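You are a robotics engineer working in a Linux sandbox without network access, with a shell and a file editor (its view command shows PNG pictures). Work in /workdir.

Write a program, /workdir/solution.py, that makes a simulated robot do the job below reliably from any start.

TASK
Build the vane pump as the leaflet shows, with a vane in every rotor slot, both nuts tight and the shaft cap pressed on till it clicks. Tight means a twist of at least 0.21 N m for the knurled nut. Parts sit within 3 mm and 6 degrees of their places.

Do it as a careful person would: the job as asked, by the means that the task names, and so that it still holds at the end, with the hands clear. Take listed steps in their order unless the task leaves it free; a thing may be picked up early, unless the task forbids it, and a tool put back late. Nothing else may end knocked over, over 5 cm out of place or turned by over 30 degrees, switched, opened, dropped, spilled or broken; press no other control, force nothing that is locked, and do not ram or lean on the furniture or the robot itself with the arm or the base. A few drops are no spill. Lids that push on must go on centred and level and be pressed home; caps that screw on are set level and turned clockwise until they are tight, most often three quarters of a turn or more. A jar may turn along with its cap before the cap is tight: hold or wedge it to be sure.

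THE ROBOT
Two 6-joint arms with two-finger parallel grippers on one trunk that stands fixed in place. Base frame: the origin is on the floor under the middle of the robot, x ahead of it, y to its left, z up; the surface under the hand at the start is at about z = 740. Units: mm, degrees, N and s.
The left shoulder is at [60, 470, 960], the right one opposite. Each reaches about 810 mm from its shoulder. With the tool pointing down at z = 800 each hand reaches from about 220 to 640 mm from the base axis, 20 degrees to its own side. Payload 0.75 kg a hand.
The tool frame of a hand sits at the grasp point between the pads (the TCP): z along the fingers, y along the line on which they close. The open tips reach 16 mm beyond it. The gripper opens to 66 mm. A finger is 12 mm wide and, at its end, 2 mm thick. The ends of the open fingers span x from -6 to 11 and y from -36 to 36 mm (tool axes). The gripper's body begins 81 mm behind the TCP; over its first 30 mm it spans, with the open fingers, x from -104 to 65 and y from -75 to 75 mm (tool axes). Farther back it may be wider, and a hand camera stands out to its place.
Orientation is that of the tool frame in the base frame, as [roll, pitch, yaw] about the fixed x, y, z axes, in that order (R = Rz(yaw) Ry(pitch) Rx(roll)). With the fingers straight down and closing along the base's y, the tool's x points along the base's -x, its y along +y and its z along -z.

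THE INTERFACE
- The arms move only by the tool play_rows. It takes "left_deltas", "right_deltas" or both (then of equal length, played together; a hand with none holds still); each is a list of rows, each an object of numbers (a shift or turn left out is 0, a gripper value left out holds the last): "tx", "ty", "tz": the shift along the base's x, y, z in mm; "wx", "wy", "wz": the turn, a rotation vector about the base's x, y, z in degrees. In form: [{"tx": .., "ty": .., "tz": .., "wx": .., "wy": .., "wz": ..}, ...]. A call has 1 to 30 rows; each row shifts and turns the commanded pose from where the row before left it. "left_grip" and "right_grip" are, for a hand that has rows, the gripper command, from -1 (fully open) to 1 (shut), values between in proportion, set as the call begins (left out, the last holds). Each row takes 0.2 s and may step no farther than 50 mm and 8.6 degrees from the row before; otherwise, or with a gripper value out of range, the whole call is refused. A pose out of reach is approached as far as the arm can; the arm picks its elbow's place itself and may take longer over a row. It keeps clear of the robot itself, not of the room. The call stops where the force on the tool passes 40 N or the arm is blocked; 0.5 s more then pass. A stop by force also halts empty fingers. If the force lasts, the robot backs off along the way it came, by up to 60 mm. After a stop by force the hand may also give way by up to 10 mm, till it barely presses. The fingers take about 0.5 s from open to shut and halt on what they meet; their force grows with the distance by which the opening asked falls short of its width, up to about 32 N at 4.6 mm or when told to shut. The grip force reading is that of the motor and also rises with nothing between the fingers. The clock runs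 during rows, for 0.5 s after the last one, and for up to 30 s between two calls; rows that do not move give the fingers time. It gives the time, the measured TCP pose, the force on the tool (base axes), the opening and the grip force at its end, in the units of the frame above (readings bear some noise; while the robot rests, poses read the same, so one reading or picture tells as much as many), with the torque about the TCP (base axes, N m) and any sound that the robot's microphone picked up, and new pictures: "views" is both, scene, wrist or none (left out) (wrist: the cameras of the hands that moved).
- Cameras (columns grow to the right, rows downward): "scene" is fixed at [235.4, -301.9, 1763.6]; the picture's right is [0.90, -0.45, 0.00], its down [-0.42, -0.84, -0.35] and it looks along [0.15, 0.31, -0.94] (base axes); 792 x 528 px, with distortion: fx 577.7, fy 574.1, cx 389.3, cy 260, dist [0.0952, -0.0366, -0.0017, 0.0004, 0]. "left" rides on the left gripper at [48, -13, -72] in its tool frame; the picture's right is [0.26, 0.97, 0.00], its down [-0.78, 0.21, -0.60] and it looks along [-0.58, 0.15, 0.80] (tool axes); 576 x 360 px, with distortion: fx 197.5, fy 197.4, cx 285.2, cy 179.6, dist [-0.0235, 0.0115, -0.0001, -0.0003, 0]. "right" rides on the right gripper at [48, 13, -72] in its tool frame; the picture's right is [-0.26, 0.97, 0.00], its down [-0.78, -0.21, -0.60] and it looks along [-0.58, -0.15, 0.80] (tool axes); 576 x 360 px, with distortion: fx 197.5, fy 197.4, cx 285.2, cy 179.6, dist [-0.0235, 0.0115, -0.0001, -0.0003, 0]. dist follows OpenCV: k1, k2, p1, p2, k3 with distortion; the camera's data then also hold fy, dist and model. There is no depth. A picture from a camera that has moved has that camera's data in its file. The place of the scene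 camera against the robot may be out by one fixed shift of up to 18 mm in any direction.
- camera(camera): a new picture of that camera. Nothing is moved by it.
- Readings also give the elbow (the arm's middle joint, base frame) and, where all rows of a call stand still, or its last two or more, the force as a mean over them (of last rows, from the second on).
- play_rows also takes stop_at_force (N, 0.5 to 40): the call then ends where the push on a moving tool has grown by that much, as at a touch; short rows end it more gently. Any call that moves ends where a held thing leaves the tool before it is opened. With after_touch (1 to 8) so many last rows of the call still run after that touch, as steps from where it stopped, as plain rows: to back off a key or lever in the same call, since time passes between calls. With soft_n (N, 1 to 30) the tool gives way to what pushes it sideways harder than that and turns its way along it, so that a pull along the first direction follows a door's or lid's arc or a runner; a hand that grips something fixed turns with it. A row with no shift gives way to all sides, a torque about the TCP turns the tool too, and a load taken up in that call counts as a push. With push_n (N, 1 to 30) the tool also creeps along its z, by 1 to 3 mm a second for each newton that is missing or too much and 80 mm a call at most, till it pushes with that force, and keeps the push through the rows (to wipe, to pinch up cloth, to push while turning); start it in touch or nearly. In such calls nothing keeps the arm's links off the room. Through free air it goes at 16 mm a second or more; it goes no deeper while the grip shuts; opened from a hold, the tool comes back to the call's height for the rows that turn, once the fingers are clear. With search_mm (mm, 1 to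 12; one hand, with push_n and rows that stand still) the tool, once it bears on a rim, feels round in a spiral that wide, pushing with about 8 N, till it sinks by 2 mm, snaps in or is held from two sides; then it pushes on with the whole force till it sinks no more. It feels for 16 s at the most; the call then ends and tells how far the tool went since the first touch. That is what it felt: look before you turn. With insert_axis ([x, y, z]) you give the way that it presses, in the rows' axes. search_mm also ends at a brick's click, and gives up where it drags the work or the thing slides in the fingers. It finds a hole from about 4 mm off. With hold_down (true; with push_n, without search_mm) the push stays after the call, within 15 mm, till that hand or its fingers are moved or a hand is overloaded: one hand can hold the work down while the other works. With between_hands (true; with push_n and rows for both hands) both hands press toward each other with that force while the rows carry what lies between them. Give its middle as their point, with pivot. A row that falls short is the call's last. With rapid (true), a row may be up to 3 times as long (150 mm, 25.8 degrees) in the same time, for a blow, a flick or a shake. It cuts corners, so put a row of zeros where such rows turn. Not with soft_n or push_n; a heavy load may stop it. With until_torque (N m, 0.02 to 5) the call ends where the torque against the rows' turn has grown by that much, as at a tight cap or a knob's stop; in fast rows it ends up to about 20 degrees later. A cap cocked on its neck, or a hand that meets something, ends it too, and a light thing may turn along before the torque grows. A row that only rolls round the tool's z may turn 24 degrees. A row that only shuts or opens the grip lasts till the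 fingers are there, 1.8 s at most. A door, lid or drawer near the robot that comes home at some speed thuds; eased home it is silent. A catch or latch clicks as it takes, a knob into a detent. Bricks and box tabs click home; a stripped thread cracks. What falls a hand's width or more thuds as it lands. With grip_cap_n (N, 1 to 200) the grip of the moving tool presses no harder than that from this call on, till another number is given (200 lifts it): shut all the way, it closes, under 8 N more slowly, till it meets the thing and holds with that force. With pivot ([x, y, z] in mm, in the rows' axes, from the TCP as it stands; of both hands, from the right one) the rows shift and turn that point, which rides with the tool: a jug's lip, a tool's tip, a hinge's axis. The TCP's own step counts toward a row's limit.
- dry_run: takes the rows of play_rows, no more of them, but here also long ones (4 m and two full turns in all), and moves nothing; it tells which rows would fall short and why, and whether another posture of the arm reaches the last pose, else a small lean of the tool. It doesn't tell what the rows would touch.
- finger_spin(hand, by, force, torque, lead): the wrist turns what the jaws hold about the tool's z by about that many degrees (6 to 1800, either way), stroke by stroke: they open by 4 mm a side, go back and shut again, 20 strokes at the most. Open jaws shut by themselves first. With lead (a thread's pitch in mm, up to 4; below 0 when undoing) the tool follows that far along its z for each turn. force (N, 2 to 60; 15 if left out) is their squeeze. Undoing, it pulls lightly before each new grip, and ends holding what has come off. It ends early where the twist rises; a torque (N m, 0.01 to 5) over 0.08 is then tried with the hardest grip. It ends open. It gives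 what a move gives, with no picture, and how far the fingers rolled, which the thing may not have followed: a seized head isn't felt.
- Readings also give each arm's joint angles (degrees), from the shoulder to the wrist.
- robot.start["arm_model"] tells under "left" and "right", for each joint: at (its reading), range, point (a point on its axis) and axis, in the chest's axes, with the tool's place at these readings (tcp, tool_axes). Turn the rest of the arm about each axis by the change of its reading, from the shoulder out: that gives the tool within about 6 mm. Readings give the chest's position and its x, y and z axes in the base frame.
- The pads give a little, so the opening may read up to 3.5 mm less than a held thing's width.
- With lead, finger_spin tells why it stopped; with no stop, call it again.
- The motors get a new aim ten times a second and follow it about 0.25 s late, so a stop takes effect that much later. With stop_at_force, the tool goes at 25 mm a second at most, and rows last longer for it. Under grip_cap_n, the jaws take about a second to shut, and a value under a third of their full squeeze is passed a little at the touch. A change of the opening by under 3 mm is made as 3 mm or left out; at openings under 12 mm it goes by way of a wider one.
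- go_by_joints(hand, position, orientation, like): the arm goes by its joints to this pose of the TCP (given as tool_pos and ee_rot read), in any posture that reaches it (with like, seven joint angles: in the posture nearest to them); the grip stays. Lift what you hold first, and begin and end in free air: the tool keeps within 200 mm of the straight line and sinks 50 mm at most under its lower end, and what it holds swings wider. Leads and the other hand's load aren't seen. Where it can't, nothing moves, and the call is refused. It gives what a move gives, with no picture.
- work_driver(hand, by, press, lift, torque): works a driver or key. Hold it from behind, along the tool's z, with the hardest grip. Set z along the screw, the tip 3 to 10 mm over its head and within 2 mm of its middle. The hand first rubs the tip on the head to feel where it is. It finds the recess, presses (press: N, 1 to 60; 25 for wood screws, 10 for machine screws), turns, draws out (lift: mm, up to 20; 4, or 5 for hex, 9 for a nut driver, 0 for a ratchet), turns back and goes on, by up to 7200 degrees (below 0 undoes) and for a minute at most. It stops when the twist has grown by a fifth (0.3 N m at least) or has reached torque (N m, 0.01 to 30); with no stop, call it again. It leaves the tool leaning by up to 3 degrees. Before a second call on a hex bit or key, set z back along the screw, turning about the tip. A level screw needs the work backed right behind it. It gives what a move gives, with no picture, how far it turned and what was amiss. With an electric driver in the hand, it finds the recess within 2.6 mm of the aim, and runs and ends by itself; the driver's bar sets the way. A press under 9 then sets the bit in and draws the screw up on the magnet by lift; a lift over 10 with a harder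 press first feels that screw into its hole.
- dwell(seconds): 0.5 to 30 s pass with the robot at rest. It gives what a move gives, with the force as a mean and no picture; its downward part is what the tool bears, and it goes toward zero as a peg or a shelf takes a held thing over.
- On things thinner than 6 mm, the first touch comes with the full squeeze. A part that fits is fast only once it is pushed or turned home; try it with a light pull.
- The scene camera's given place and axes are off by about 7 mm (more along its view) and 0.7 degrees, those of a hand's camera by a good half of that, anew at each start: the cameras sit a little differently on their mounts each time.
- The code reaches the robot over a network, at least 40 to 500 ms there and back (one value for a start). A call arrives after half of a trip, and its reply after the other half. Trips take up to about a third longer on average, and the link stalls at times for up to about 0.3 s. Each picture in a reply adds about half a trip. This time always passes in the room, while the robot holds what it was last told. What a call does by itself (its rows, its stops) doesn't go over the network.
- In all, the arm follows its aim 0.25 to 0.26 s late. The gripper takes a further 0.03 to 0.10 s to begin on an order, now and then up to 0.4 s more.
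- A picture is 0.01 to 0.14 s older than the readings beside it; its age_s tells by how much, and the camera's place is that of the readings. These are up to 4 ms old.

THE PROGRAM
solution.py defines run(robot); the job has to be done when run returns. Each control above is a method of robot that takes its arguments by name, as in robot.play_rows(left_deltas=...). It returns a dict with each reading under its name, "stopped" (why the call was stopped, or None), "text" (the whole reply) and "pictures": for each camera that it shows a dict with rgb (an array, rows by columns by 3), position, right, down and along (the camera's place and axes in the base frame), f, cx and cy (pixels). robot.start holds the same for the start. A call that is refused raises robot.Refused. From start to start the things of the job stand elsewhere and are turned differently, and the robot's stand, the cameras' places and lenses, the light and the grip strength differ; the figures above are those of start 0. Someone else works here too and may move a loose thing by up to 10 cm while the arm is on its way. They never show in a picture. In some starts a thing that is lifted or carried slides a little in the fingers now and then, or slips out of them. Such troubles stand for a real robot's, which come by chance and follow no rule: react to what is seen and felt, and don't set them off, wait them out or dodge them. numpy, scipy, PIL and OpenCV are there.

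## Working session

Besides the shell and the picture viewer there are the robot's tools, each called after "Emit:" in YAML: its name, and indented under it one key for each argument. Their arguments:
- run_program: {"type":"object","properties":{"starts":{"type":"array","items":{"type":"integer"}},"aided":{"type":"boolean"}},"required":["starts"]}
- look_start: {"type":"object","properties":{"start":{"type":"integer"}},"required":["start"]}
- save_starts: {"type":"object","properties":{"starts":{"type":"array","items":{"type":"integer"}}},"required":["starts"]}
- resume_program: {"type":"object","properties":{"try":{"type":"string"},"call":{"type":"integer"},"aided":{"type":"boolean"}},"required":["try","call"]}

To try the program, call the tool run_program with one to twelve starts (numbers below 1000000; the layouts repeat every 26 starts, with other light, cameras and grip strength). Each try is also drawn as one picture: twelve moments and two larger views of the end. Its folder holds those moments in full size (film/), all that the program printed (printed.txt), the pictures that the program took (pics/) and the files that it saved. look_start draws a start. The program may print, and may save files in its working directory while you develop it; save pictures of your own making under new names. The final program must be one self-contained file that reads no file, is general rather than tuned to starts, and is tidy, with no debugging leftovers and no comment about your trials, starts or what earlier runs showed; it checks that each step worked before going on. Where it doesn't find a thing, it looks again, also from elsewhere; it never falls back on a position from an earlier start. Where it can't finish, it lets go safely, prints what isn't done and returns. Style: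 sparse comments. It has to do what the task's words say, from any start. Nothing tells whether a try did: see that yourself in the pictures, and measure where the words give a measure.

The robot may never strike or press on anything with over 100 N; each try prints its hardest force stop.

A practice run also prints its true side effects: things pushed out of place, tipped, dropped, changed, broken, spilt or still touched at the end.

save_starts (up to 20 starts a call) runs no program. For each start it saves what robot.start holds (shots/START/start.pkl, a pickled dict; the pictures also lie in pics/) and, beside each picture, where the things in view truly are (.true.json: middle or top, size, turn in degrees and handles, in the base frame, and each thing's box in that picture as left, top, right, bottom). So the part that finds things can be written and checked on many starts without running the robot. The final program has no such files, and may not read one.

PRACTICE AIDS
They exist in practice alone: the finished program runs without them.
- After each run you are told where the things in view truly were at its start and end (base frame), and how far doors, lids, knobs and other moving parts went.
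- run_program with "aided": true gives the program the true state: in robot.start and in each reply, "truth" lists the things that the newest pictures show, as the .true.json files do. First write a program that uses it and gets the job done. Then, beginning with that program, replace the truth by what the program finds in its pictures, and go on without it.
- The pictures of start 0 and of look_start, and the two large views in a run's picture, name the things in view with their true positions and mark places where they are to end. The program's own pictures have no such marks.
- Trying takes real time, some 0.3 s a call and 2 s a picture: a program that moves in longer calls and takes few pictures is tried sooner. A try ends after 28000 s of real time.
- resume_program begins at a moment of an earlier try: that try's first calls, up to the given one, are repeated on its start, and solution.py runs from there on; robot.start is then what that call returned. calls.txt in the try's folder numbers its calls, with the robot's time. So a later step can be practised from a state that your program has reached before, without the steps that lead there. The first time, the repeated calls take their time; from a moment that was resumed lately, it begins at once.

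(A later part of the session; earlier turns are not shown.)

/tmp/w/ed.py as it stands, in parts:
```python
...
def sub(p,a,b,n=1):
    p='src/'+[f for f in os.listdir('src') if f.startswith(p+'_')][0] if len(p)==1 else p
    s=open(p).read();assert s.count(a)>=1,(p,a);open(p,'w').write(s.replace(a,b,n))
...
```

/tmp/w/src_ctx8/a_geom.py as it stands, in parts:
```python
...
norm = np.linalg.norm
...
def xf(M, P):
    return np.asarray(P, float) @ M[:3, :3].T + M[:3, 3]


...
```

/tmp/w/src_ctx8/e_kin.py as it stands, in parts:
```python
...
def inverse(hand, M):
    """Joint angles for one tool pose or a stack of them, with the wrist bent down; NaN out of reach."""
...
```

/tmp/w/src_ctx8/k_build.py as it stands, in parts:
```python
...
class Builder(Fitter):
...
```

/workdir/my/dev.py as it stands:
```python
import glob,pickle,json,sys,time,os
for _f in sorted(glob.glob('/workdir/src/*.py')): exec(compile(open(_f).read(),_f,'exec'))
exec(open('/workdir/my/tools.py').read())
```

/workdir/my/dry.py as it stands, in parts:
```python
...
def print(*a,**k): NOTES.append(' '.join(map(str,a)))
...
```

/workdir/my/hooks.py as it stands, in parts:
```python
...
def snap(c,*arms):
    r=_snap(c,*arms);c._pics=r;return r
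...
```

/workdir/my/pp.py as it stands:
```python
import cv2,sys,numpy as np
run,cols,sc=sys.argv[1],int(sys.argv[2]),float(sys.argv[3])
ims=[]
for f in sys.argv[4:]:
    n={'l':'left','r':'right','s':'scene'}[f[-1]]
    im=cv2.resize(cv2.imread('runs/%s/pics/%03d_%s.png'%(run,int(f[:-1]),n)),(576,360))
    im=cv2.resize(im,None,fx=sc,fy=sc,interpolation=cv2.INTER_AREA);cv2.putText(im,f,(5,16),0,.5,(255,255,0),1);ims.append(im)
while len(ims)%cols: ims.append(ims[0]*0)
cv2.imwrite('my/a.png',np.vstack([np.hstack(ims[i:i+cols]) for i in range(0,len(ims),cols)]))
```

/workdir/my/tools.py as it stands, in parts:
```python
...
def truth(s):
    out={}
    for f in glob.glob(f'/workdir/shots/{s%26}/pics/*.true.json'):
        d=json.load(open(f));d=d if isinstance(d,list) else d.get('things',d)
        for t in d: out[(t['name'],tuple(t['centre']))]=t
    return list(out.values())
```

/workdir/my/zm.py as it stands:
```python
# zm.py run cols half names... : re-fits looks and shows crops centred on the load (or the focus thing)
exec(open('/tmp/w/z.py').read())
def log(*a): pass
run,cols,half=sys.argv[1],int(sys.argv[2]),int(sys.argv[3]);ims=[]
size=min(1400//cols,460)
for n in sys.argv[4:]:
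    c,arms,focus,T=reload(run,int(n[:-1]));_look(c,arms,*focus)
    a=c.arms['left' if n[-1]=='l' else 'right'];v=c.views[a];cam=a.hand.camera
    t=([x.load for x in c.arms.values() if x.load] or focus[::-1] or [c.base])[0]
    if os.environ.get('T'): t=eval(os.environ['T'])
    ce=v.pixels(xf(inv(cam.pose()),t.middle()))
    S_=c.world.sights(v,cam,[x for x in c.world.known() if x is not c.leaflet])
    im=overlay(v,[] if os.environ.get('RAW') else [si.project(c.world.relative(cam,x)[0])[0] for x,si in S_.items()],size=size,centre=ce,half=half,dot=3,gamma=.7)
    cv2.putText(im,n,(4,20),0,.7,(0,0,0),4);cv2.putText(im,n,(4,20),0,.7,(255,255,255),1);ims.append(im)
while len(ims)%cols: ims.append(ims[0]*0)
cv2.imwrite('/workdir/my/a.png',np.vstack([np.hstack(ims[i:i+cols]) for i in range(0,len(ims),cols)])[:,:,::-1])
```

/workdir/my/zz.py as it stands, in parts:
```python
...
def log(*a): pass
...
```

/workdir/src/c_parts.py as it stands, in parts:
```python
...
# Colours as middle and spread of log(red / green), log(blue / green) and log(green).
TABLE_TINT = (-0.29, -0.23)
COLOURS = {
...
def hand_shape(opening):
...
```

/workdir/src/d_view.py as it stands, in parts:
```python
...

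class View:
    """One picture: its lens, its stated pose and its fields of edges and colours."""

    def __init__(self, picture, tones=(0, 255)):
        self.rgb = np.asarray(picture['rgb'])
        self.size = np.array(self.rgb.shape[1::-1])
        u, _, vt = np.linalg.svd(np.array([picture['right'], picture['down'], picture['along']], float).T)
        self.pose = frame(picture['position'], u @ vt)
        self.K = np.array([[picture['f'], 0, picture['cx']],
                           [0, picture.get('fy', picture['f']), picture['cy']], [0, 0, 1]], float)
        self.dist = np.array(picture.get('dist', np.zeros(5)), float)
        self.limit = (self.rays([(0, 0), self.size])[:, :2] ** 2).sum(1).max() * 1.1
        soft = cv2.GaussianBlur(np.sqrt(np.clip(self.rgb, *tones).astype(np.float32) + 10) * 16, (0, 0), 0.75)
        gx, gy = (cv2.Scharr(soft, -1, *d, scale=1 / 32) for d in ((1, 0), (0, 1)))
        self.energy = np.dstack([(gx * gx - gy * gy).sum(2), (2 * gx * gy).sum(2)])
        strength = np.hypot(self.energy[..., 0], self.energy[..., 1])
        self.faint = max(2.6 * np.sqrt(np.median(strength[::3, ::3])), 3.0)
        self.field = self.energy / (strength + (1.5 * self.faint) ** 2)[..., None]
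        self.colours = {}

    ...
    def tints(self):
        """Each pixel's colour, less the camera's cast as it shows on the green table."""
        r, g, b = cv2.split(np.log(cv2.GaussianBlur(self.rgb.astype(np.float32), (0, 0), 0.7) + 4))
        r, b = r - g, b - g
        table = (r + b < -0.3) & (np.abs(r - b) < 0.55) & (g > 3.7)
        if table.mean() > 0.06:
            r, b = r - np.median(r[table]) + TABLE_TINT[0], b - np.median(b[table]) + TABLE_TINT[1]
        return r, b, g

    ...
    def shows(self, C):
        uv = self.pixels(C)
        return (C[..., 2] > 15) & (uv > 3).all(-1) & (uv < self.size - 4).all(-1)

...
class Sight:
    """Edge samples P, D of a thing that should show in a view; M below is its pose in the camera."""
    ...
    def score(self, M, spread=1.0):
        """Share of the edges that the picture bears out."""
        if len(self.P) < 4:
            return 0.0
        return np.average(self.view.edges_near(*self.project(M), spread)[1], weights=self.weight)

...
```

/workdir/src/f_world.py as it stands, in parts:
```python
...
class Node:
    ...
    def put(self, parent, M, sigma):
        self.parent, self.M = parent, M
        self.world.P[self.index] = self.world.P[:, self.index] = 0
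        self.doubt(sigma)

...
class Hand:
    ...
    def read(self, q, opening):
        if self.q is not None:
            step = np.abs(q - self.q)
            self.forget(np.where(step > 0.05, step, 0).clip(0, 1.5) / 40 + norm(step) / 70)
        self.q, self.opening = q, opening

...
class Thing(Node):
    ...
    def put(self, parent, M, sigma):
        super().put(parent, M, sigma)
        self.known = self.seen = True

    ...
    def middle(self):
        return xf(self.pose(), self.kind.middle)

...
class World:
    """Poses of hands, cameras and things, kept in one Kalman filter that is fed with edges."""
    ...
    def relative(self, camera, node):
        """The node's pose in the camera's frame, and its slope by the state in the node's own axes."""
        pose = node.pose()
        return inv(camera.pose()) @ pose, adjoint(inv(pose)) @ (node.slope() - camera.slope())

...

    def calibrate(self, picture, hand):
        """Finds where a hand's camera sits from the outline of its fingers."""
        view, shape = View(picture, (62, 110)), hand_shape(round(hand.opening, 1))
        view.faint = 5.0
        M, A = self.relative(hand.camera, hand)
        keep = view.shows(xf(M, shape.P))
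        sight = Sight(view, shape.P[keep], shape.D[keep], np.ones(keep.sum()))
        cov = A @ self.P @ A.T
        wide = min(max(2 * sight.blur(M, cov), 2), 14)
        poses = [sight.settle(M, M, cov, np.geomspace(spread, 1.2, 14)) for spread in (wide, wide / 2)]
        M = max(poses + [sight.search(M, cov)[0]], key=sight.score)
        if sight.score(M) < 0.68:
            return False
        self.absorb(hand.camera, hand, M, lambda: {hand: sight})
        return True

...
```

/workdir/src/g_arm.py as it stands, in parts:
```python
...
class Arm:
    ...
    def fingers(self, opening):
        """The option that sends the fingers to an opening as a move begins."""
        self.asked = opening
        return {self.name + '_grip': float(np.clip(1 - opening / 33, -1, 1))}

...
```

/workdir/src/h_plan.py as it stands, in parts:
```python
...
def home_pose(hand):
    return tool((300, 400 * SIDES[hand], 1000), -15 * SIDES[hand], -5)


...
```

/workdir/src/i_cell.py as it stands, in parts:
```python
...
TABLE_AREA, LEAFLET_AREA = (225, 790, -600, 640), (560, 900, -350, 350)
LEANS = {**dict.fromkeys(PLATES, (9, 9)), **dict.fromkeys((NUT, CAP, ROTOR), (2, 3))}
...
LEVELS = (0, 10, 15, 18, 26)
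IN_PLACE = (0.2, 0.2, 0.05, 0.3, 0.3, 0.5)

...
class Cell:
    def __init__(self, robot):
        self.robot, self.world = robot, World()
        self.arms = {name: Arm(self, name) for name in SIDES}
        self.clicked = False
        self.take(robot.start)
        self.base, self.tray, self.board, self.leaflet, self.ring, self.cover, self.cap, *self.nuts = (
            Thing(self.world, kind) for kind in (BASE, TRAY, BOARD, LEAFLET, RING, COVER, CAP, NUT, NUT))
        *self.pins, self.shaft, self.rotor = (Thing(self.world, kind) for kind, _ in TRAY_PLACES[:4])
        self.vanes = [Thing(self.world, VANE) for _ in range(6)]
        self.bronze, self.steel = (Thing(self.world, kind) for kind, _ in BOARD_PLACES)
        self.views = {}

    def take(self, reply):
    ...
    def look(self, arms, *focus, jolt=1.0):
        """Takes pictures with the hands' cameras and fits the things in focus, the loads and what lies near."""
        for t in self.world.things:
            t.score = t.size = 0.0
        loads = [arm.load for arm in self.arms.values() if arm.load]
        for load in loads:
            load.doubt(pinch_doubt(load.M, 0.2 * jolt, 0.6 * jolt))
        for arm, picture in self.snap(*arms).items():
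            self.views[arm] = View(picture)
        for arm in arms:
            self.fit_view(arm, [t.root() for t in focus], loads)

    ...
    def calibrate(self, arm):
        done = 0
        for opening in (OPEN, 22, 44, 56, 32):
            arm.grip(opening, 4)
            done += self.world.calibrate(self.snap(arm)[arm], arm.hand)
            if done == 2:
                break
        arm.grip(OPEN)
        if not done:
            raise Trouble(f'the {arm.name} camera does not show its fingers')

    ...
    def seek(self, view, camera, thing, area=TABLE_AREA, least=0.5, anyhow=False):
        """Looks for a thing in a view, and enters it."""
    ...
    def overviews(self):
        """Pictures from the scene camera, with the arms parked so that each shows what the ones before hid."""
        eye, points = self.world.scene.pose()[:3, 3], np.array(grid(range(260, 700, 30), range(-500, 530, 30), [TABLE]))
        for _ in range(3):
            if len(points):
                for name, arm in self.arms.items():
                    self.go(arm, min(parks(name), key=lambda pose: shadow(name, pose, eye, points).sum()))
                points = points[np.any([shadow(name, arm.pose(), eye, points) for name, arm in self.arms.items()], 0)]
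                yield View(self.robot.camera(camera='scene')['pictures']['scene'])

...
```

View /workdir/my/a.png

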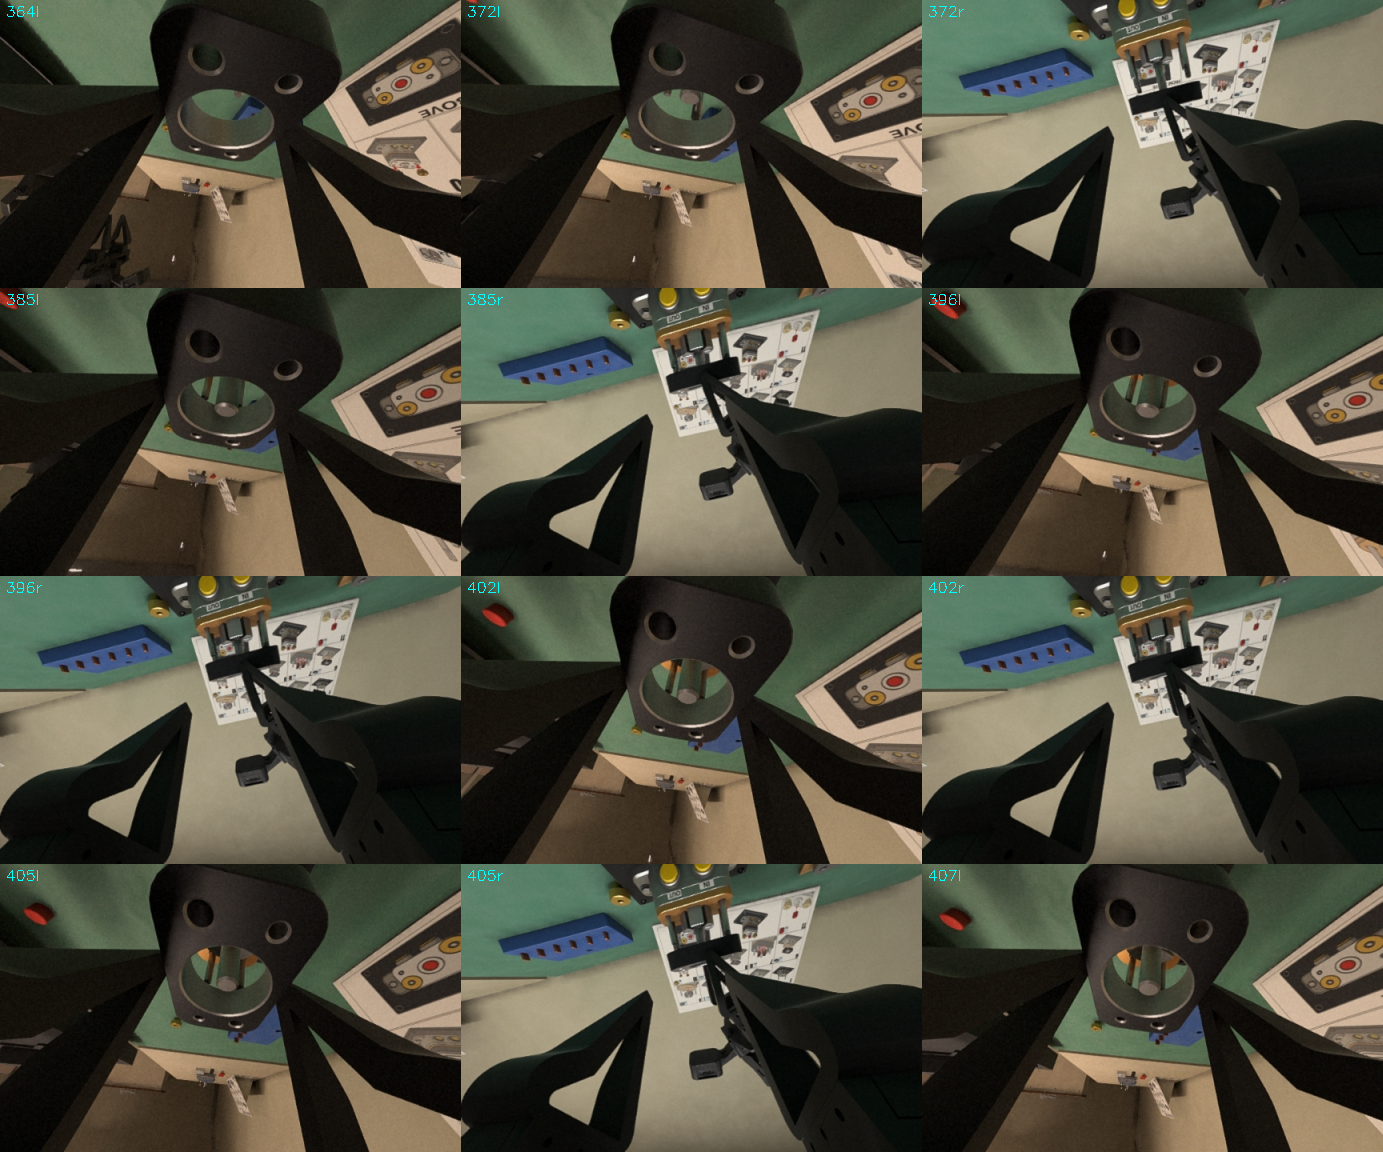

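```bash
cd /workdir && rm -f my/a.png; python my/pp.py 041_start221 3 0.8 412l 412r 418l 418r 421l 421r 430l 433l 435l 439l 445l 443s; sed -n 360,400p runs/041_start221/calls.txt | tr '\n' ';'
```

```text
360 664.9 s play_rows;361 665.9 s play_rows;362 669.3 s play_rows;363 670.2 s play_rows;364 672.2 s play_rows;365 673.3 s play_rows;366 674.9 s play_rows;367 675.8 s play_rows;368 676.8 s play_rows;369 678.3 s play_rows;370 679.2 s play_rows;371 680.2 s play_rows;372 681.8 s play_rows;373 682.7 s play_rows;374 683.7 s play_rows;375 686.9 s play_rows;376 687.9 s play_rows;377 689.6 s play_rows;378 690.8 s play_rows;379 692.2 s play_rows;380 694.4 s play_rows;381 695.3 s play_rows;382 696.7 s play_rows;383 702.5 s play_rows;384 706.6 s play_rows;385 707.5 s play_rows;386 711.4 s play_rows;387 712.4 s go_by_joints;388 713.4 s play_rows;389 717.5 s play_rows;390 718.4 s play_rows;391 722.5 s play_rows;392 723.5 s go_by_joints;393 724.5 s play_rows;394 730.8 s play_rows;395 734.2 s play_rows;396 735.2 s go_by_joints;397 735.4 s camera;398 741.6 s play_rows;399 742.6 s play_rows;400 748.9 s play_rows;
```

View /workdir/my/a.png

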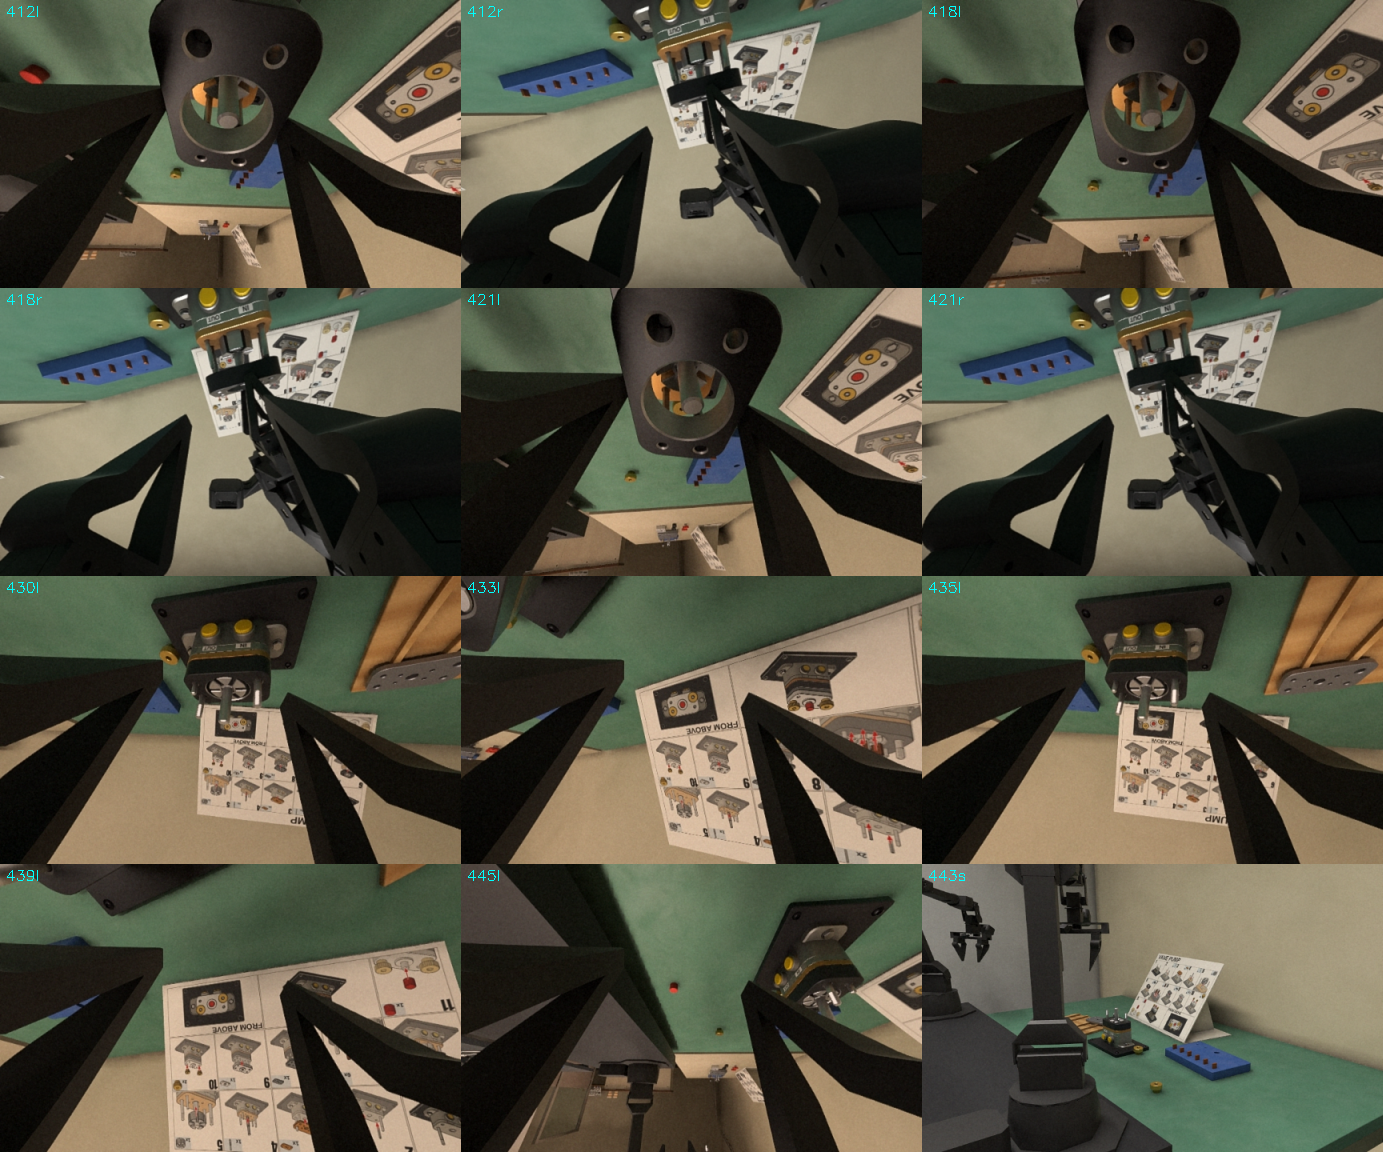

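```bash
cd /workdir && cat src/g_arm.py; cat my/hooks.py; cat my/x4.py
```

```text
# ---------------------------------------------------------------- moving a soft arm

ROW_KEYS = ('tx', 'ty', 'tz', 'wx', 'wy', 'wz')
JOINT_PACE = np.array([3.6, 3.6, 4.5, 7.5, 6.5, 7.5])
GIVE = np.array([0.0, 0.22, 0.25, 2.0, 1.0, 0.0])


class Trouble(Exception):
    """A step did not work out."""


class Lost(Trouble):
    """A thing cannot be found."""


class Arm:
    """Aims each joint beyond its goal by its droop and its friction band, both learnt as it moves."""

    def __init__(self, cell, name):
        self.cell, self.name, self.hand = cell, name, cell.world.hands[name]
        self.command = self.aim = None
        self.load, self.hold, self.weight, self.asked, self.phase = None, None, 0.0, OPEN, 0.0
        self.lag = np.array([[0, -1.1, -0.43, 0, 0, 0], [0.08, 0.92, 0.45, 0.2, 0.2, 0.2], [0, 3.6, 0, 0, 0, 0]]).T
        self.lag_cov = np.array([np.diag(d) ** 2 for d in [(0.03, 0.03, 0), (0.3, 0.12, 1), (0.2, 0.1, 0)] + [(0.06, 0.06, 0)] * 3])

    def pose(self):
        return self.hand.pose()

    def take(self, reply):
        R = Rotation.from_euler('xyz', reply[self.name + '_ee_rot'], degrees=True).as_matrix()
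        self.reading = frame(reply[self.name + '_tool_pos'], R)
        q = inverse(self.name, self.reading)
        if np.isnan(q).any():
            q = np.array(reply[self.name + '_joint angles'], float)[[0, 1, 3, 4, 5, 6]]
        self.hand.read(q, reply[self.name + '_opening'])

    def jump(self, goal):
        """Goes to a pose by the robot's own planner, which also makes the commanded pose known."""
        q = inverse(self.name, goal)
        euler = Rotation.from_matrix(goal[:3, :3]).as_euler('xyz', degrees=True)
        reply = self.cell.take(self.cell.robot.go_by_joints(
            hand=self.name, position=goal[:3, 3].tolist(), orientation=euler.tolist(), like=np.insert(q, 2, 0).tolist()))
        self.command, self.aim = (self.reading, self.hand.q) if reply['stopped'] else (goal, q)

    def settle(self, *aims):
        """Makes the commanded pose known again; a stop, or a row that falls short, leaves it elsewhere than asked."""
        for aim in (*aims, self.hand.q + self.droop(self.hand.q), self.hand.q):
            try:
                return self.jump(forward(self.name, aim))
            except self.cell.robot.Refused:
                self.command, self.aim = self.reading, self.hand.q

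    def stretch(self, q):
        return jacobian(self.name, q, xf(forward(self.name, q), (0, 0, -150)))[2, 1] / DEG / 1000 + 0.49

    def droop(self, q, push=0.0):
        """Aim minus angle at which the joints rest while the tool presses down with push."""
        levers = jacobian(self.name, q, xf(forward(self.name, q), PINCH))[2] / DEG / 1000
        return self.lag[:, 0] + self.lag[:, 2] * self.stretch(q) + GIVE * levers * (0.6 * self.weight - push)

    def burden(self, q):
        return burden(self.name, forward(self.name, q), self.weight)

    def paced(self, path):
        """The path with more steps where the shoulder bears much."""
        out, at = [], self.hand.joints()
        for q in path:
            up, down = (np.interp(self.burden(q), (890, 915, HEAVY - 1, HEAVY), paces)
                        for paces in ((5, 1, 0.6, 0.2), (9, 9, 9, 0.7)))
            n = int(max((at[1] - q[1]) / up, (q[1] - at[1]) / down)) + 1
            out += [at + (q - at) * (k + 1) / n for k in range(n)]
            at = q
        return np.array(out)

    def play(self, aims, **options):
        rows, at = [], self.command
        for aim in aims:
            goal = forward(self.name, aim)
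            d = delta(at, goal)
            n = int(max(norm(d[:3]) / 49, norm(d[3:]) / 8.5)) + 1
            rows += [dict(zip(ROW_KEYS, (d / n).tolist()))] * n
            at = goal
        for i in range(0, len(rows), 30):
            reply = self.cell.take(self.cell.robot.play_rows(**{self.name + '_deltas': rows[i:i + 30]}, **options))
            if reply['stopped'] or 'out of reach' in reply['text']:
                self.settle()
                return reply
        self.command, self.aim = at, aims[-1]
        return reply

    def follow(self, path, free=True, push=0.0, wait=0, **options):
        """Moves through true joint angles after wait rows; a move that meets nothing (free) teaches the lag."""
        start, band = self.hand.q, self.lag[:, 1]
        rest = start + self.droop(start, push)
        at, aim, way, run, aims = start, np.clip(self.aim, rest - band, rest + band), np.zeros(6), np.zeros(6), []
        for q in self.paced(path) - self.hand.error():
            moves = np.abs(q - at) > 0.03
            run = np.where(moves, np.abs(q - at) + run * (np.sign(q - at) == way), run)
            way = np.where(moves, np.sign(q - at), way)
            if not aims and np.abs(rest + way * band - aim)[moves].max(initial=0) > 0.3:
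                aims.append(np.where(moves, rest + 0.8 * way * band, aim))
            aim, at = np.where(moves, q + self.droop(q, push) + way * band, aim), np.where(moves, q, at)
            aims.append(aim)
        reply = self.play([np.clip(self.aim, rest - band, rest + band)] * wait + aims, **options)
        miss = at - self.hand.q
        self.lag_cov[1:3, 0, 0] += 0.0004 + (0.002 * norm((at - start)[:3])) ** 2
        way[1] *= way[1] > 0 or self.burden(at) < HEAVY
        if free and not reply['stopped'] and np.abs(miss).max() < 1.3:
            for j in np.flatnonzero((run * way ** 2 > 0.8) | ((self.hand.q - start) * way > 0.25)):
                H, P = np.array([1, way[j], self.stretch(at)]), self.lag_cov[j]
                gain = P @ H / (H @ P @ H + (0.12, 0.13, 0.22, 0.22, 0.22, 0.25)[j] ** 2)
                self.lag[j] += gain * miss[j]
                P -= np.outer(gain, H @ P)
            self.lag[:, 1] = self.lag[:, 1].clip(0, (0.5, 1.8, 0.9, 0.6, 0.6, 0.6))
        return reply

    def straight(self, goal, step=20.0):
        """Joint angles along the straight way to goal, or None where the arm can't follow it."""
        start = self.pose()
        d = delta(start, goal)
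        n = int(max(norm(d[:3]) / step, norm(d[3:]) / 5)) + 1
        poses = np.array([moved(start, d * k / n) for k in range(n + 1)])
        path = inverse(self.name, poses)
        for k in np.flatnonzero(burden(self.name, poses[1:], self.weight) > STALL):
            if path[k + 1, 1] < path[k, 1]:
                path[k + 1] = by_elbow(self.name, poses[k + 1], path[k, 1])
        with np.errstate(invalid='ignore'):
            fine = (path[1:] > LOWEST - (0, 0, 9, 3, 4, 3)).all() and (path[1:] < HIGHEST + 2).all()
        return path[1:] if fine and np.abs(np.diff(path, axis=0)).max() < 40 else None

    def line(self, goal, step=20.0, free=True, **options):
        path = self.straight(goal, step)
        if path is None:
            raise Trouble(f'the {self.name} hand cannot reach where it has to go')
        return self.follow(path, free, **options)

    def trim(self, goal, point=PINCH, across=0.6, height=1.5, tries=3, free=True):
        """Brings a point of the tool to where goal has it, with the lighter joints as far as they will do."""
        for _ in range(tries):
            pose, q = self.pose(), self.hand.joints()
            d = np.r_[xf(goal, point) - xf(pose, point), delta(pose, goal)[3:]]
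            if norm(d[:2]) < across and abs(d[2]) < height and norm(d[3:]) < 1.5:
                return
            J = jacobian(self.name, q, xf(pose, point))
            weights = np.array([8, 8, 4 * across / height, 1, 1, 1])
            stalled = self.burden(q) > STALL and inverse(self.name, goal)[1] < q[1]
            for joints in ([3, 4, 5], [2, 3, 4, 5], [0, 2, 3, 4, 5]):
                dq = np.zeros(6)
                A = J[:, joints] * weights[:, None]
                dq[joints] = np.linalg.solve(A.T @ A + np.eye(len(joints)) * 0.3, A.T @ (d * weights))
                left = d - J @ dq
                if (norm(left[:2]) < 0.5 * across and abs(left[2]) < 0.8 * height and norm(left[3:]) < 1.3
                        or stalled and 0 in joints):
                    self.follow([q + dq], free)
                    break
            else:
                self.line(goal, 6, free)

    def sway(self, start, goal, point, radius, twist=0.0, pace=0.7, push=0.0):
        """Creeps from start to goal while the light joints take a point of the tool round in small circles."""
        d = delta(start, goal)
        n = int(np.clip(norm(d[:3]) / pace, 5, 20))
        path = inverse(self.name, np.array([moved(start, d * min(k / n, 1)) for k in range(1, n + 2)]))
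        if np.isnan(path).any():
            raise Trouble(f'the {self.name} hand cannot reach where it has to go')
        light, weights = [0, 3, 4, 5], np.array([1, 1, 0.1, 0.5, 0.5, 1.5])
        J = jacobian(self.name, path[0], xf(start, point))[:, light] * weights[:, None]
        self.phase += 2.4
        for k, a in enumerate(self.phase + 1.25 * np.arange(n)):
            want = np.array([radius * np.cos(a), radius * np.sin(a), 0, 0, 0, twist * np.sin(0.6 * a)]) * weights
            path[k, light] += np.linalg.solve(J.T @ J + 0.05 * np.eye(4), J.T @ want)
        return self.follow(path, False, push)

    def relax(self):
        """Sets each aim where its joint neither pushes nor pulls."""
        return self.play([self.hand.q + self.droop(self.hand.q)])

    def fingers(self, opening):
        """The option that sends the fingers to an opening as a move begins."""
        self.asked = opening
        return {self.name + '_grip': float(np.clip(1 - opening / 33, -1, 1))}

    def grip(self, opening, rows=3):
        self.play([self.aim] * rows, **self.fingers(opening))
        return self.hand.opening

    def spans(self, width):
        return -3.8 < self.hand.opening - width < 2.5

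    def take_up(self, thing, hold):
        """Notes that the shut fingers have squared the thing up and carry it."""
        M = inv(self.pose()) @ thing.pose()
        y = M[1, :3]
        if hold.curved:
            face = np.r_[y[:2] / norm(y[:2]), 0]
        else:
            face = np.eye(3)[np.argmax(np.abs(y))] * np.sign(y[np.argmax(np.abs(y))])
        M = frame(PINCH, turn(np.cross(M[:3, :3] @ face, (0, 1, 0)) / DEG)) @ frame(-PINCH) @ M
        M[1, 3] -= xf(M, (hold.x * np.sign(xf(inv(M), PINCH)[0]) * hold.suits(UPRIGHT), 0, 0))[1]
        thing.put(self.hand, M, pinch_doubt(M, 1.0, 2.5))
        self.load, self.hold, self.weight = thing, hold, thing.kind.weight
        self.lag_cov[1:3, 0, 0] += (0.06 * self.weight) ** 2

    def drop(self):
        self.lag_cov[1:3, 0, 0] += (0.06 * self.weight) ** 2
        self.load, self.weight = None, 0.0


def pinch_doubt(M, slide, pivot, width=OPEN):
    """Covariance of a thing, at M in the tool, that may slide and pivot between the pads; a thin one stays square."""
    A, rock = adjoint(inv(M) @ frame(PINCH)), 0.35 * min(width / 25, 1)
    return A @ np.diag([slide, 0.85 * rock * slide, slide, rock * pivot, pivot, rock * pivot]) ** 2 @ A.T
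# dev instrumentation, appended after the sources
exec(open('/workdir/my/tools.py').read())
import traceback,copy
LOG=open('log.txt','w',buffering=1)
def S(v,n=1): return '['+' '.join(('%.*f'%(n,x)).replace('-0.0','0').replace('.0','') if n==1 else '%.*f'%(n,x) for x in v)+']'
def log(*a): print('%6.1f'%NOW[0],*a,file=LOG)
NOW=[0.];CALLS=[0];LOOKS=[0];TRUTH=[None];MOVES=[];T0=time.process_time()
class Spy:
    def __init__(s,robot): s._r=robot;s.start=robot.start;s.Refused=robot.Refused
    def __getattr__(s,name):
        f=getattr(s._r,name)
        def call(**k):
            r=f(**k);CALLS[0]+=1;NOW[0]=r.get('time',NOW[0])
            if r.get('truth'): TRUTH[0]=r['truth']
            if r.get('stopped'): log('STOPPED',name,r['stopped'])
            for l in r.get('text','').split('\n'):
                if l.strip() and not l.startswith(('time:','left_','right_','chest ','truth','picture')) and 'allow a turn' not in l: log('TEXT',l[:260])
            return r
        return call
_follow=Arm.follow
def follow(s,path,free=True,push=0.0,**o):
    o['push']=push
    q0=s.hand.q.copy();a0=s.aim.copy();err=s.hand.error().copy();lag=s.lag.copy();r=_follow(s,path,free,**o)
    goal=forward(s.name,np.array(path[-1]));d=delta(goal,forward(s.name,s.hand.q+err))
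    MOVES.append((s.name,free,s.weight,q0,a0,np.array(path)-err,s.aim.copy(),s.hand.q.copy(),lag,r['stopped']))
    log(' mv',s.name[0],len(path),('' if free else 'c')+(' p%g'%o['push'] if o.get('push') else ''),S(goal[:3,3],0),'miss',S(d[:3]),'%.1f'%norm(d[3:]),'Fz %.0f'%r[s.name+'_force'][2])
    return r
Arm.follow=follow
_grip=Arm.grip
def grip(s,w,*a,**k):
    p=s.pose();r=_grip(s,w,*a,**k);log(' grip',s.name[0],w,'->',r,S(delta(p,s.pose())[:3]));return r
Arm.grip=grip
_snap=Cell.snap
def snap(c,*arms):
    r=_snap(c,*arms);c._pics=r;return r
Cell.snap=snap
def nm(t): return t.kind.name.split()[-1 if t.kind in (PIN,BASE,RING) else 0][:6]
def draw(c,arm,name,text=''):
    v=c.views[arm];w=c.world;cam=arm.hand.camera
    S=w.sights(v,cam,[t for t in w.known() if t is not c.leaflet])
    im=overlay(v,[si.project(w.relative(cam,t)[0])[0] for t,si in S.items()],size=1152,centre=v.size/2,half=288,dot=3,gamma=.75)[216:936]
    cv2.putText(im,name+' '+text,(4,20),0,.7,(0,0,0),4);cv2.putText(im,name+' '+text,(4,20),0,.7,(255,255,255),1)
    os.makedirs('ov',exist_ok=True);cv2.imwrite(f'ov/{name}.jpg',im[:,:,::-1],[1,88])
def state(c):
    r,v,p=c.robot,c.views,getattr(c,'_pics',None);c.robot,c.views,c._pics=None,{},None
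    try: return dumps(c)
    finally: c.robot,c.views,c._pics=r,v,p
import io
class _P(pickle.Pickler):
    def persistent_id(s,o):
        if isinstance(o,Kind): return 'K'+o.name
        if isinstance(o,Hold): return [('H',k.name,k.holds.index(o)) for k in globals().values() if isinstance(k,Kind) and o in k.holds][0]
        if isinstance(o,type) and o.__name__ in globals() and globals()[o.__name__] is o and o.__name__ not in ('Rotation',): return 'C'+o.__name__
    def reducer_override(s,o):
        if type(o).__name__ in globals() and globals()[type(o).__name__] is type(o) and not isinstance(o,(type,Kind)) and hasattr(o,'__dict__'): return (object.__new__,(type(o),),o.__dict__)
        return NotImplemented
class _U(pickle.Unpickler):
    def persistent_load(s,i):
        if i[0]=='H': return s.persistent_load('K'+i[1]).holds[i[2]]
        return globals()[i[1:]] if i[0]=='C' else [k for k in globals().values() if isinstance(k,Kind) and k.name==i[1:]][0]
def dumps(o):
    f=io.BytesIO();_P(f).dump(o);return f.getvalue()
def loads(b): return _U(io.BytesIO(b)).load()
_fit=Cell.fit_view
def fit_view(c,arm,*a,**k):
    if not getattr(c,'_fresh',0): return _fit(c,arm,*a,**k)
    p=arm.pose();r=_fit(c,arm,*a,**k)
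    c._note.append(f'{arm.name[0]}{S(delta(p,arm.pose())[:3])}');return r
Cell.fit_view=fit_view
_look=Cell.look
def look(c,arms,*focus,**k):
    LOOKS[0]+=1;n=LOOKS[0];c._note=[];c._fresh=0;st=state(c);c._fresh=1;t0=time.process_time()
    seen=_look(c,arms,*focus,**k);c._fresh=0
    os.makedirs('st',exist_ok=True)
    pickle.dump((st,{a.name:({**p,'rgb':cv2.imencode('.png',p['rgb'])[1]},a.hand.q,a.hand.opening) for a,p in c._pics.items()},TRUTH[0],[c.world.things.index(t) for t in focus]),open(f'st/{n:03d}.pkl','wb'))
    show=list(dict.fromkeys([t.root() for t in focus]+list(focus)+[a.load for a in c.arms.values() if a.load]))
    log('look',n,' '.join(c._note),' '.join('%s:%.2f/%d'%(nm(t),t.score,t.size) for t in show),*['held %s t%.1f inB %s'%(S(a.load.M[:3,3]),tilt_of(a.load.pose()),S(local_delta(c.base.pose(),a.load.pose())[[0,1,2,5]])) for a in c.arms.values() if a.load])
    for a in arms: draw(c,a,f'{n:03d}{a.name[0]}')
    return seen
Cell.look=look
def mark(c,name):
    os.makedirs('ck',exist_ok=True);pickle.dump((state(c),CALLS[0],LOOKS[0]),open(f'ck/{name}.pkl','wb'));log('=== checkpoint',name,'call',CALLS[0],'cpu %.0f'%(time.process_time()-T0))
    pickle.dump(MOVES,open('moves.pkl','wb'))
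def restore(path,robot):
    st,CALLS[0],LOOKS[0]=pickle.load(open(path,'rb'));c=loads(st);c.robot=robot;return c
def true_of(name,near):
    name={'vane':'pump vane','rotor':'slotted rotor','shaft':'pump shaft','nut':'knurled nut','cap':'shaft cap','cover':'pump cover','bronze plate':'bronze wear plate','steel plate':'steel port plate'}.get(name,name)
    T=[t for t in TRUTH[0] or [] if t['name']==name]
    if not T: return '-'
    t=min(T,key=lambda t:norm(np.array(t['centre'])-near));return 'TRUE %s yaw %d tilt %d'%(S(t['centre'],0),t['yaw'],t['tilt'])
START=int(os.getcwd().split('start')[-1]) if 'start' in os.getcwd() else -1

def print(*a,**k):
    import builtins
    if START<0 or 'file' in k: return builtins.print(*a,**k)
    log('PRINT',*a)
def todo(c,names=None,first=0):
    for i,(name,step,thing) in enumerate(c.steps()):
        if i>=first and (names is None or i in names):
            try: c.do(name,step,thing)
            except Exception:
                log('FAILED',name,traceback.format_exc());mark(c,'s%02d'%i);return
            mark(c,'s%02d'%i)
PLAN={}
def run(robot):
    c=Builder(Spy(robot))
    try:
        c.prepare();mark(c,'survey');todo(c,PLAN.get(START));c.withdraw()
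    except Exception: log(traceback.format_exc())
    mark(c,'end')
```

```bash
cd /workdir && cat /tmp/w/ed.py; python - <<'E'
exec(open('/tmp/w/ed.py').read())
sub('d','''class View:
    """One picture: its lens, its stated pose and its fields of edges and colours."""

    def __init__(self, picture, tones=(0, 255)):
        self.rgb = np.asarray(picture['rgb'])
''','''def log_colours(rgb):
    """log(red / green), log(blue / green) and log(green) of each pixel, and which pixels show the green table."""
    r, g, b = cv2.split(np.log(cv2.GaussianBlur(np.float32(rgb), (0, 0), 0.7) + 4))
    r, b = r - g, b - g
    return r, b, g, (r + b < -0.3) & (np.abs(r - b) < 0.55) & (g > 3.7)


def exposure(picture):
    """The factor that brings a camera's pictures to a common brightness."""
    _, _, g, table = log_colours(picture['rgb'])
    return float(np.exp(TABLE_SHADE - np.median(g[table]))) if table.mean() > 0.06 else 1.0


class View:
    """One picture: its lens, its stated pose and its fields of edges and colours."""

    def __init__(self, picture, gain=1.0, tones=(0, 999)):
        self.rgb = np.float32(picture['rgb']) * gain
''')
sub('d',"np.sqrt(np.clip(self.rgb, *tones).astype(np.float32) + 10)","np.sqrt(np.clip(self.rgb, *tones) + 10)")
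sub('d','''        r, g, b = cv2.split(np.log(cv2.GaussianBlur(self.rgb.astype(np.float32), (0, 0), 0.7) + 4))
        r, b = r - g, b - g
        table = (r + b < -0.3) & (np.abs(r - b) < 0.55) & (g > 3.7)
        if table''','''        r, b, g, table = log_colours(self.rgb)
        if table''')
sub('c',"TABLE_TINT = (-0.29, -0.23)","TABLE_TINT, TABLE_SHADE = (-0.29, -0.23), 4.85")
sub('f','''    def calibrate(self, picture, hand):
        """Finds where a hand's camera sits from the outline of its fingers."""
        view, shape = View(picture, (62, 110)), hand_shape(round(hand.opening, 1))
        view.faint = 5.0
''','''    def calibrate(self, view, hand):
        """Finds where a hand's camera sits from the outline of its fingers."""
        shape, view.faint = hand_shape(round(hand.opening, 1)), 5.0
''')
sub('i',"        self.views = {}\n","        self.views, self.gains = {}, {name: exposure(picture) for name, picture in robot.start['pictures'].items()}\n")
sub('i',"self.views[arm] = View(picture)","self.views[arm] = View(picture, self.gains[arm.name])")
sub('i',"self.world.calibrate(self.snap(arm)[arm], arm.hand)","self.world.calibrate(View(self.snap(arm)[arm], self.gains[arm.name], FINGER_TONES), arm.hand)")
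sub('i',"yield View(self.robot.camera(camera='scene')['pictures']['scene'])","yield View(self.robot.camera(camera='scene')['pictures']['scene'], self.gains['scene'])")
sub('i',"IN_PLACE = (","FINGER_TONES = (62, 110)\nIN_PLACE = (")
E
grep -n "\.rgb" src/*.py my/tools.py my/hooks.py my/zm.py my/zz.py; cat my/ideal.py | head -40; cat /tmp/w/z.py
```

```text
import os;os.chdir('/workdir')
def sub(p,a,b,n=1):
    p='src/'+[f for f in os.listdir('src') if f.startswith(p+'_')][0] if len(p)==1 else p
    s=open(p).read();assert s.count(a)>=1,(p,a);open(p,'w').write(s.replace(a,b,n))
def between(p,a,b,new):
    p='src/'+[f for f in os.listdir('src') if f.startswith(p+'_')][0] if len(p)==1 else p
    s=open(p).read();i=s.index(a);j=s.index(b,i) if b else len(s);open(p,'w').write(s[:i]+new+s[j:])
src/d_view.py:20:        self.rgb = np.float32(picture['rgb']) * gain
src/d_view.py:21:        self.size = np.array(self.rgb.shape[1::-1])
src/d_view.py:28:        soft = cv2.GaussianBlur(np.sqrt(np.clip(self.rgb, *tones) + 10) * 16, (0, 0), 0.75)
src/d_view.py:39:        r, b, g, table = log_colours(self.rgb)
my/tools.py:14:    im=cv2.warpAffine((255*(v.rgb/255.)**gamma).astype(np.uint8),A,(size,size),flags=cv2.INTER_CUBIC)
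my/tools.py:23:    im=cv2.remap((255*(v.rgb/255.)**gamma).astype(np.uint8),uv[...,0],uv[...,1],cv2.INTER_CUBIC)
# a Cell with things at their true places (exec after dev.py and hooks.py)
def ideal(s,cls=None):
    st=pickle.load(open(f'/workdir/shots/{s}/start.pkl','rb'))
    class R: start=st
    c=(cls or Fitter)(R);T=truth(s)
    def of(n): return [t for t in T if t['name']==n]
    def put(t,d):
        t.put(None,flat(*d['centre'][:2],d['centre'][2]-t.kind.middle[2],d['yaw']),IN_PLACE)
    B=pickle.load(open('/workdir/my/bases.pkl','rb'))[s]
    c.base.put(None,flat(B[0],B[1],BODY_TOP,B[2]),IN_PLACE)
    sh=of('pump shaft')[0];M=flat(*sh['centre'][:2],TABLE,sh['yaw'])@flat(0,-39);c.tray.put(None,M,IN_PLACE)
    for t,(_,m) in zip(c.pins+[c.shaft,c.rotor]+c.vanes,TRAY_PLACES): t.put(c.tray,m,IN_PLACE)
    b=of('bronze wear plate')[0];M=flat(*b['centre'][:2],TABLE,b['yaw'])@flat(-65,52);c.board.put(None,M,IN_PLACE)
    for t,(_,m) in zip((c.bronze,c.steel),BOARD_PLACES): t.put(c.board,m,IN_PLACE)
    for t,n,k in ((c.ring,'cam ring',0),(c.cover,'pump cover',0),(c.cap,'shaft cap',0),(c.nuts[0],'knurled nut',0),(c.nuts[1],'knurled nut',1)):
        if len(of(n))>k: put(t,of(n)[k])
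    for t in (c.ring,c.cover):
        lean(t,[o for o in (c.base,c.board,c.tray,c.bronze,c.steel)])
    st=pickle.load(open('/workdir/my/leaf.pkl','rb')).get(s) if os.path.exists('/workdir/my/leaf.pkl') else None
    if st is not None: c.leaflet.put(None,st,IN_PLACE)
    return c
def lean(t,others):
    P=np.array([p for p in grid(np.linspace(-48,48,49),np.linspace(-29,29,30),[0]) if t.kind.shape.solids[0].distance(np.array([p[0],p[1],5.]))<.1])
    W=xf(t.M,P);h=np.full(len(P),TABLE)
    for s_ in [s_ for o in others for s_ in o.solids()]:
        for z in np.arange(741,768.,1):
            h=np.where(s_.distance(np.c_[W[:,:2],0*h+z])<=.01,np.maximum(h,z),h)
    a,b=np.meshgrid(np.arange(-25,25.1,.5),np.arange(-25,25.1,.5));a,b=a.ravel(),b.ravel()
    z=(h[None]-np.sin(a*DEG)[:,None]*P[:,1]+np.sin(b*DEG)[:,None]*P[:,0]).max(1)+.002*(abs(a)+abs(b));i=z.argmin()
    t.M=flat(*t.M[:2,3],z[i],yaw_of(t.M))@frame(R=rx(a[i])@ry(b[i]))
exec(open('/workdir/my/dev.py').read())
exec(open('/workdir/my/hooks.py').read())
def reload(run,n):
    st,pics,T,focus=pickle.load(open(f'/workdir/runs/{run}/st/{n:03d}.pkl','rb'));c=loads(st);P={}
    for h,(p,q,o) in pics.items():
        P[c.arms[h]]={**p,'rgb':cv2.imdecode(p['rgb'],1)};c.arms[h].hand.read(q,o)
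    c.snap=lambda *a:P
    return c,list(P),[c.world.things[i] for i in focus],T
def redo(run,n):
    c,arms,focus,T=reload(run,n);_look(c,arms,*focus);return c,arms
def zoom(c,a,things,size=640,**k):
    v=c.views[a];S_=c.world.sights(v,a.hand.camera,things)
    return overlay(v,[si.project(c.world.relative(a.hand.camera,t)[0])[0] for t,si in S_.items()],size=size,dot=4,gamma=.65,**k)
```

```bash
cd /workdir && sed -i 's/(255\*(v.rgb\/255.)\*\*gamma)/(255*(v.rgb.clip(0,255)\/255.)**gamma)/' my/tools.py && cat > /tmp/w/cal2.py <<'E'
exec(open('/tmp/w/z.py').read())
import glob,json,re
def pic(f):
    p=json.load(open(f[:-4]+'.json'));p['rgb']=cv2.imread(f)[...,::-1].copy();return p
seen=set();R=[]
for d in sorted(glob.glob('runs/0[34]*_start*'))[::-1]:
    s=int(re.findall(r'(\d+)$',d)[0])
    if s in seen: continue
    seen.add(s)
    for side in ('left','right'):
        fs=sorted(glob.glob(d+'/pics/*_%s.png'%side))
        if len(fs)<3: continue
        g=exposure(pic(fs[0]));row=[]
        for gain in (1,g):
            w=World();h=w.hands[side];h.read(inverse(side,home_pose(side)),66.)
            v=View(pic(fs[1]),gain,FINGER_TONES);shape=hand_shape(66.);ok=w.calibrate(v,h)
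            M,A=w.relative(h.camera,h);keep=v.shows(xf(M,shape.P));si=Sight(v,shape.P[keep],shape.D[keep],np.ones(keep.sum()))
            row+=[si.score(M) if ok else 0];row.append(h.camera.M[:3,3])
        R.append((row[0],row[2],norm(row[1]-row[3]),g,s,side))
R.sort(key=lambda r:min(r[:2]))
for r in R[:12]: print('%.2f %.2f d %.2f g %.2f'%r[:4],*r[4:])
print(len(R),np.mean([r[:4] for r in R],0))
E
python /tmp/w/cal2.py
cat > /tmp/w/sc.py <<'E'
exec(open('/tmp/w/z.py').read())
import sys
NAMES={'ring':'cam ring','cover':'pump cover','cap':'shaft cap'}
tot={0:collections.Counter(),1:collections.Counter()}
for s in list(range(int(sys.argv[1]),int(sys.argv[2]))):
    st=pickle.load(open(f'/workdir/shots/{s}/start.pkl','rb'));T=truth(s%26)+truth(s)
    class R: start=st
    line=[]
    for use in (0,1):
        c=Builder(R);c.world.scene.put(None,View(st['pictures']['scene']).pose,(16,16,20,.7,.7,.7))
        v=View(st['pictures']['scene'],c.gains['scene'] if use else 1)
        things=(c.leaflet,c.tray,c.base,c.board,c.cover,c.ring,c.cap,*c.nuts);o=''
        for t in things:
            c.seek(v,c.world.scene,t,LEAFLET_AREA if t is c.leaflet else TABLE_AREA,0.55 if t.kind in LEANS else 0.4)
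            n={'cam ring':'cam ring','cover':'pump cover','cap':'shaft cap','nut':'knurled nut'}.get(t.kind.name)
            ch='-' if not t.known else '+' if not n or any(x['name']==n and norm(np.array(x['centre'][:2])-t.middle()[:2])<35 for x in T) else 'X'
            o+=ch;tot[use][ch]+=1
        line.append(o)
    if line[0]!=line[1]: print(s,'%.2f'%c.gains['scene'],*line,flush=True)
print(tot)
E
(python /tmp/w/sc.py 220 240 > /tmp/w/o1 &  python /tmp/w/sc.py 240 260 > /tmp/w/o2; wait; cat /tmp/w/o1 /tmp/w/o2)
```

```text
0.00 0.86 d 5.39 g 1.39 220 left
0.77 0.73 d 0.25 g 0.92 219 right
0.74 0.77 d 0.07 g 1.07 28 left
0.76 0.76 d 0.01 g 1.00 132 left
0.77 0.81 d 0.26 g 1.09 208 left
0.85 0.77 d 0.54 g 0.79 198 right
0.79 0.82 d 0.48 g 1.14 28 right
0.79 0.79 d 0.01 g 1.01 158 left
0.79 0.80 d 0.01 g 1.01 215 left
0.79 0.88 d 0.11 g 1.19 221 left
0.79 0.83 d 0.25 g 1.12 183 left
0.81 0.80 d 0.10 g 0.96 132 right
85 [0.86 0.86 0.27 0.97]
222 1.10 +++--XXXX ++++-XXXX
{0: Counter({'+': 117, '-': 42, 'X': 21}), 1: Counter({'+': 118, '-': 41, 'X': 21})}
244 0.88 +++-X-X++ +++---X++
247 1.13 ++++-+X++ ++++++X++
248 0.81 ++-+-X-XX ++++-X-XX
250 1.20 ++++-+X+- ++++++X+-
252 1.31 ++++--X++ ++++-XX++
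253 0.93 ++++--X+- ++-+--X+-
257 1.00 ++++XXXXX ++++XXX++
{0: Counter({'+': 116, '-': 37, 'X': 27}), 1: Counter({'+': 120, '-': 35, 'X': 25})}
```

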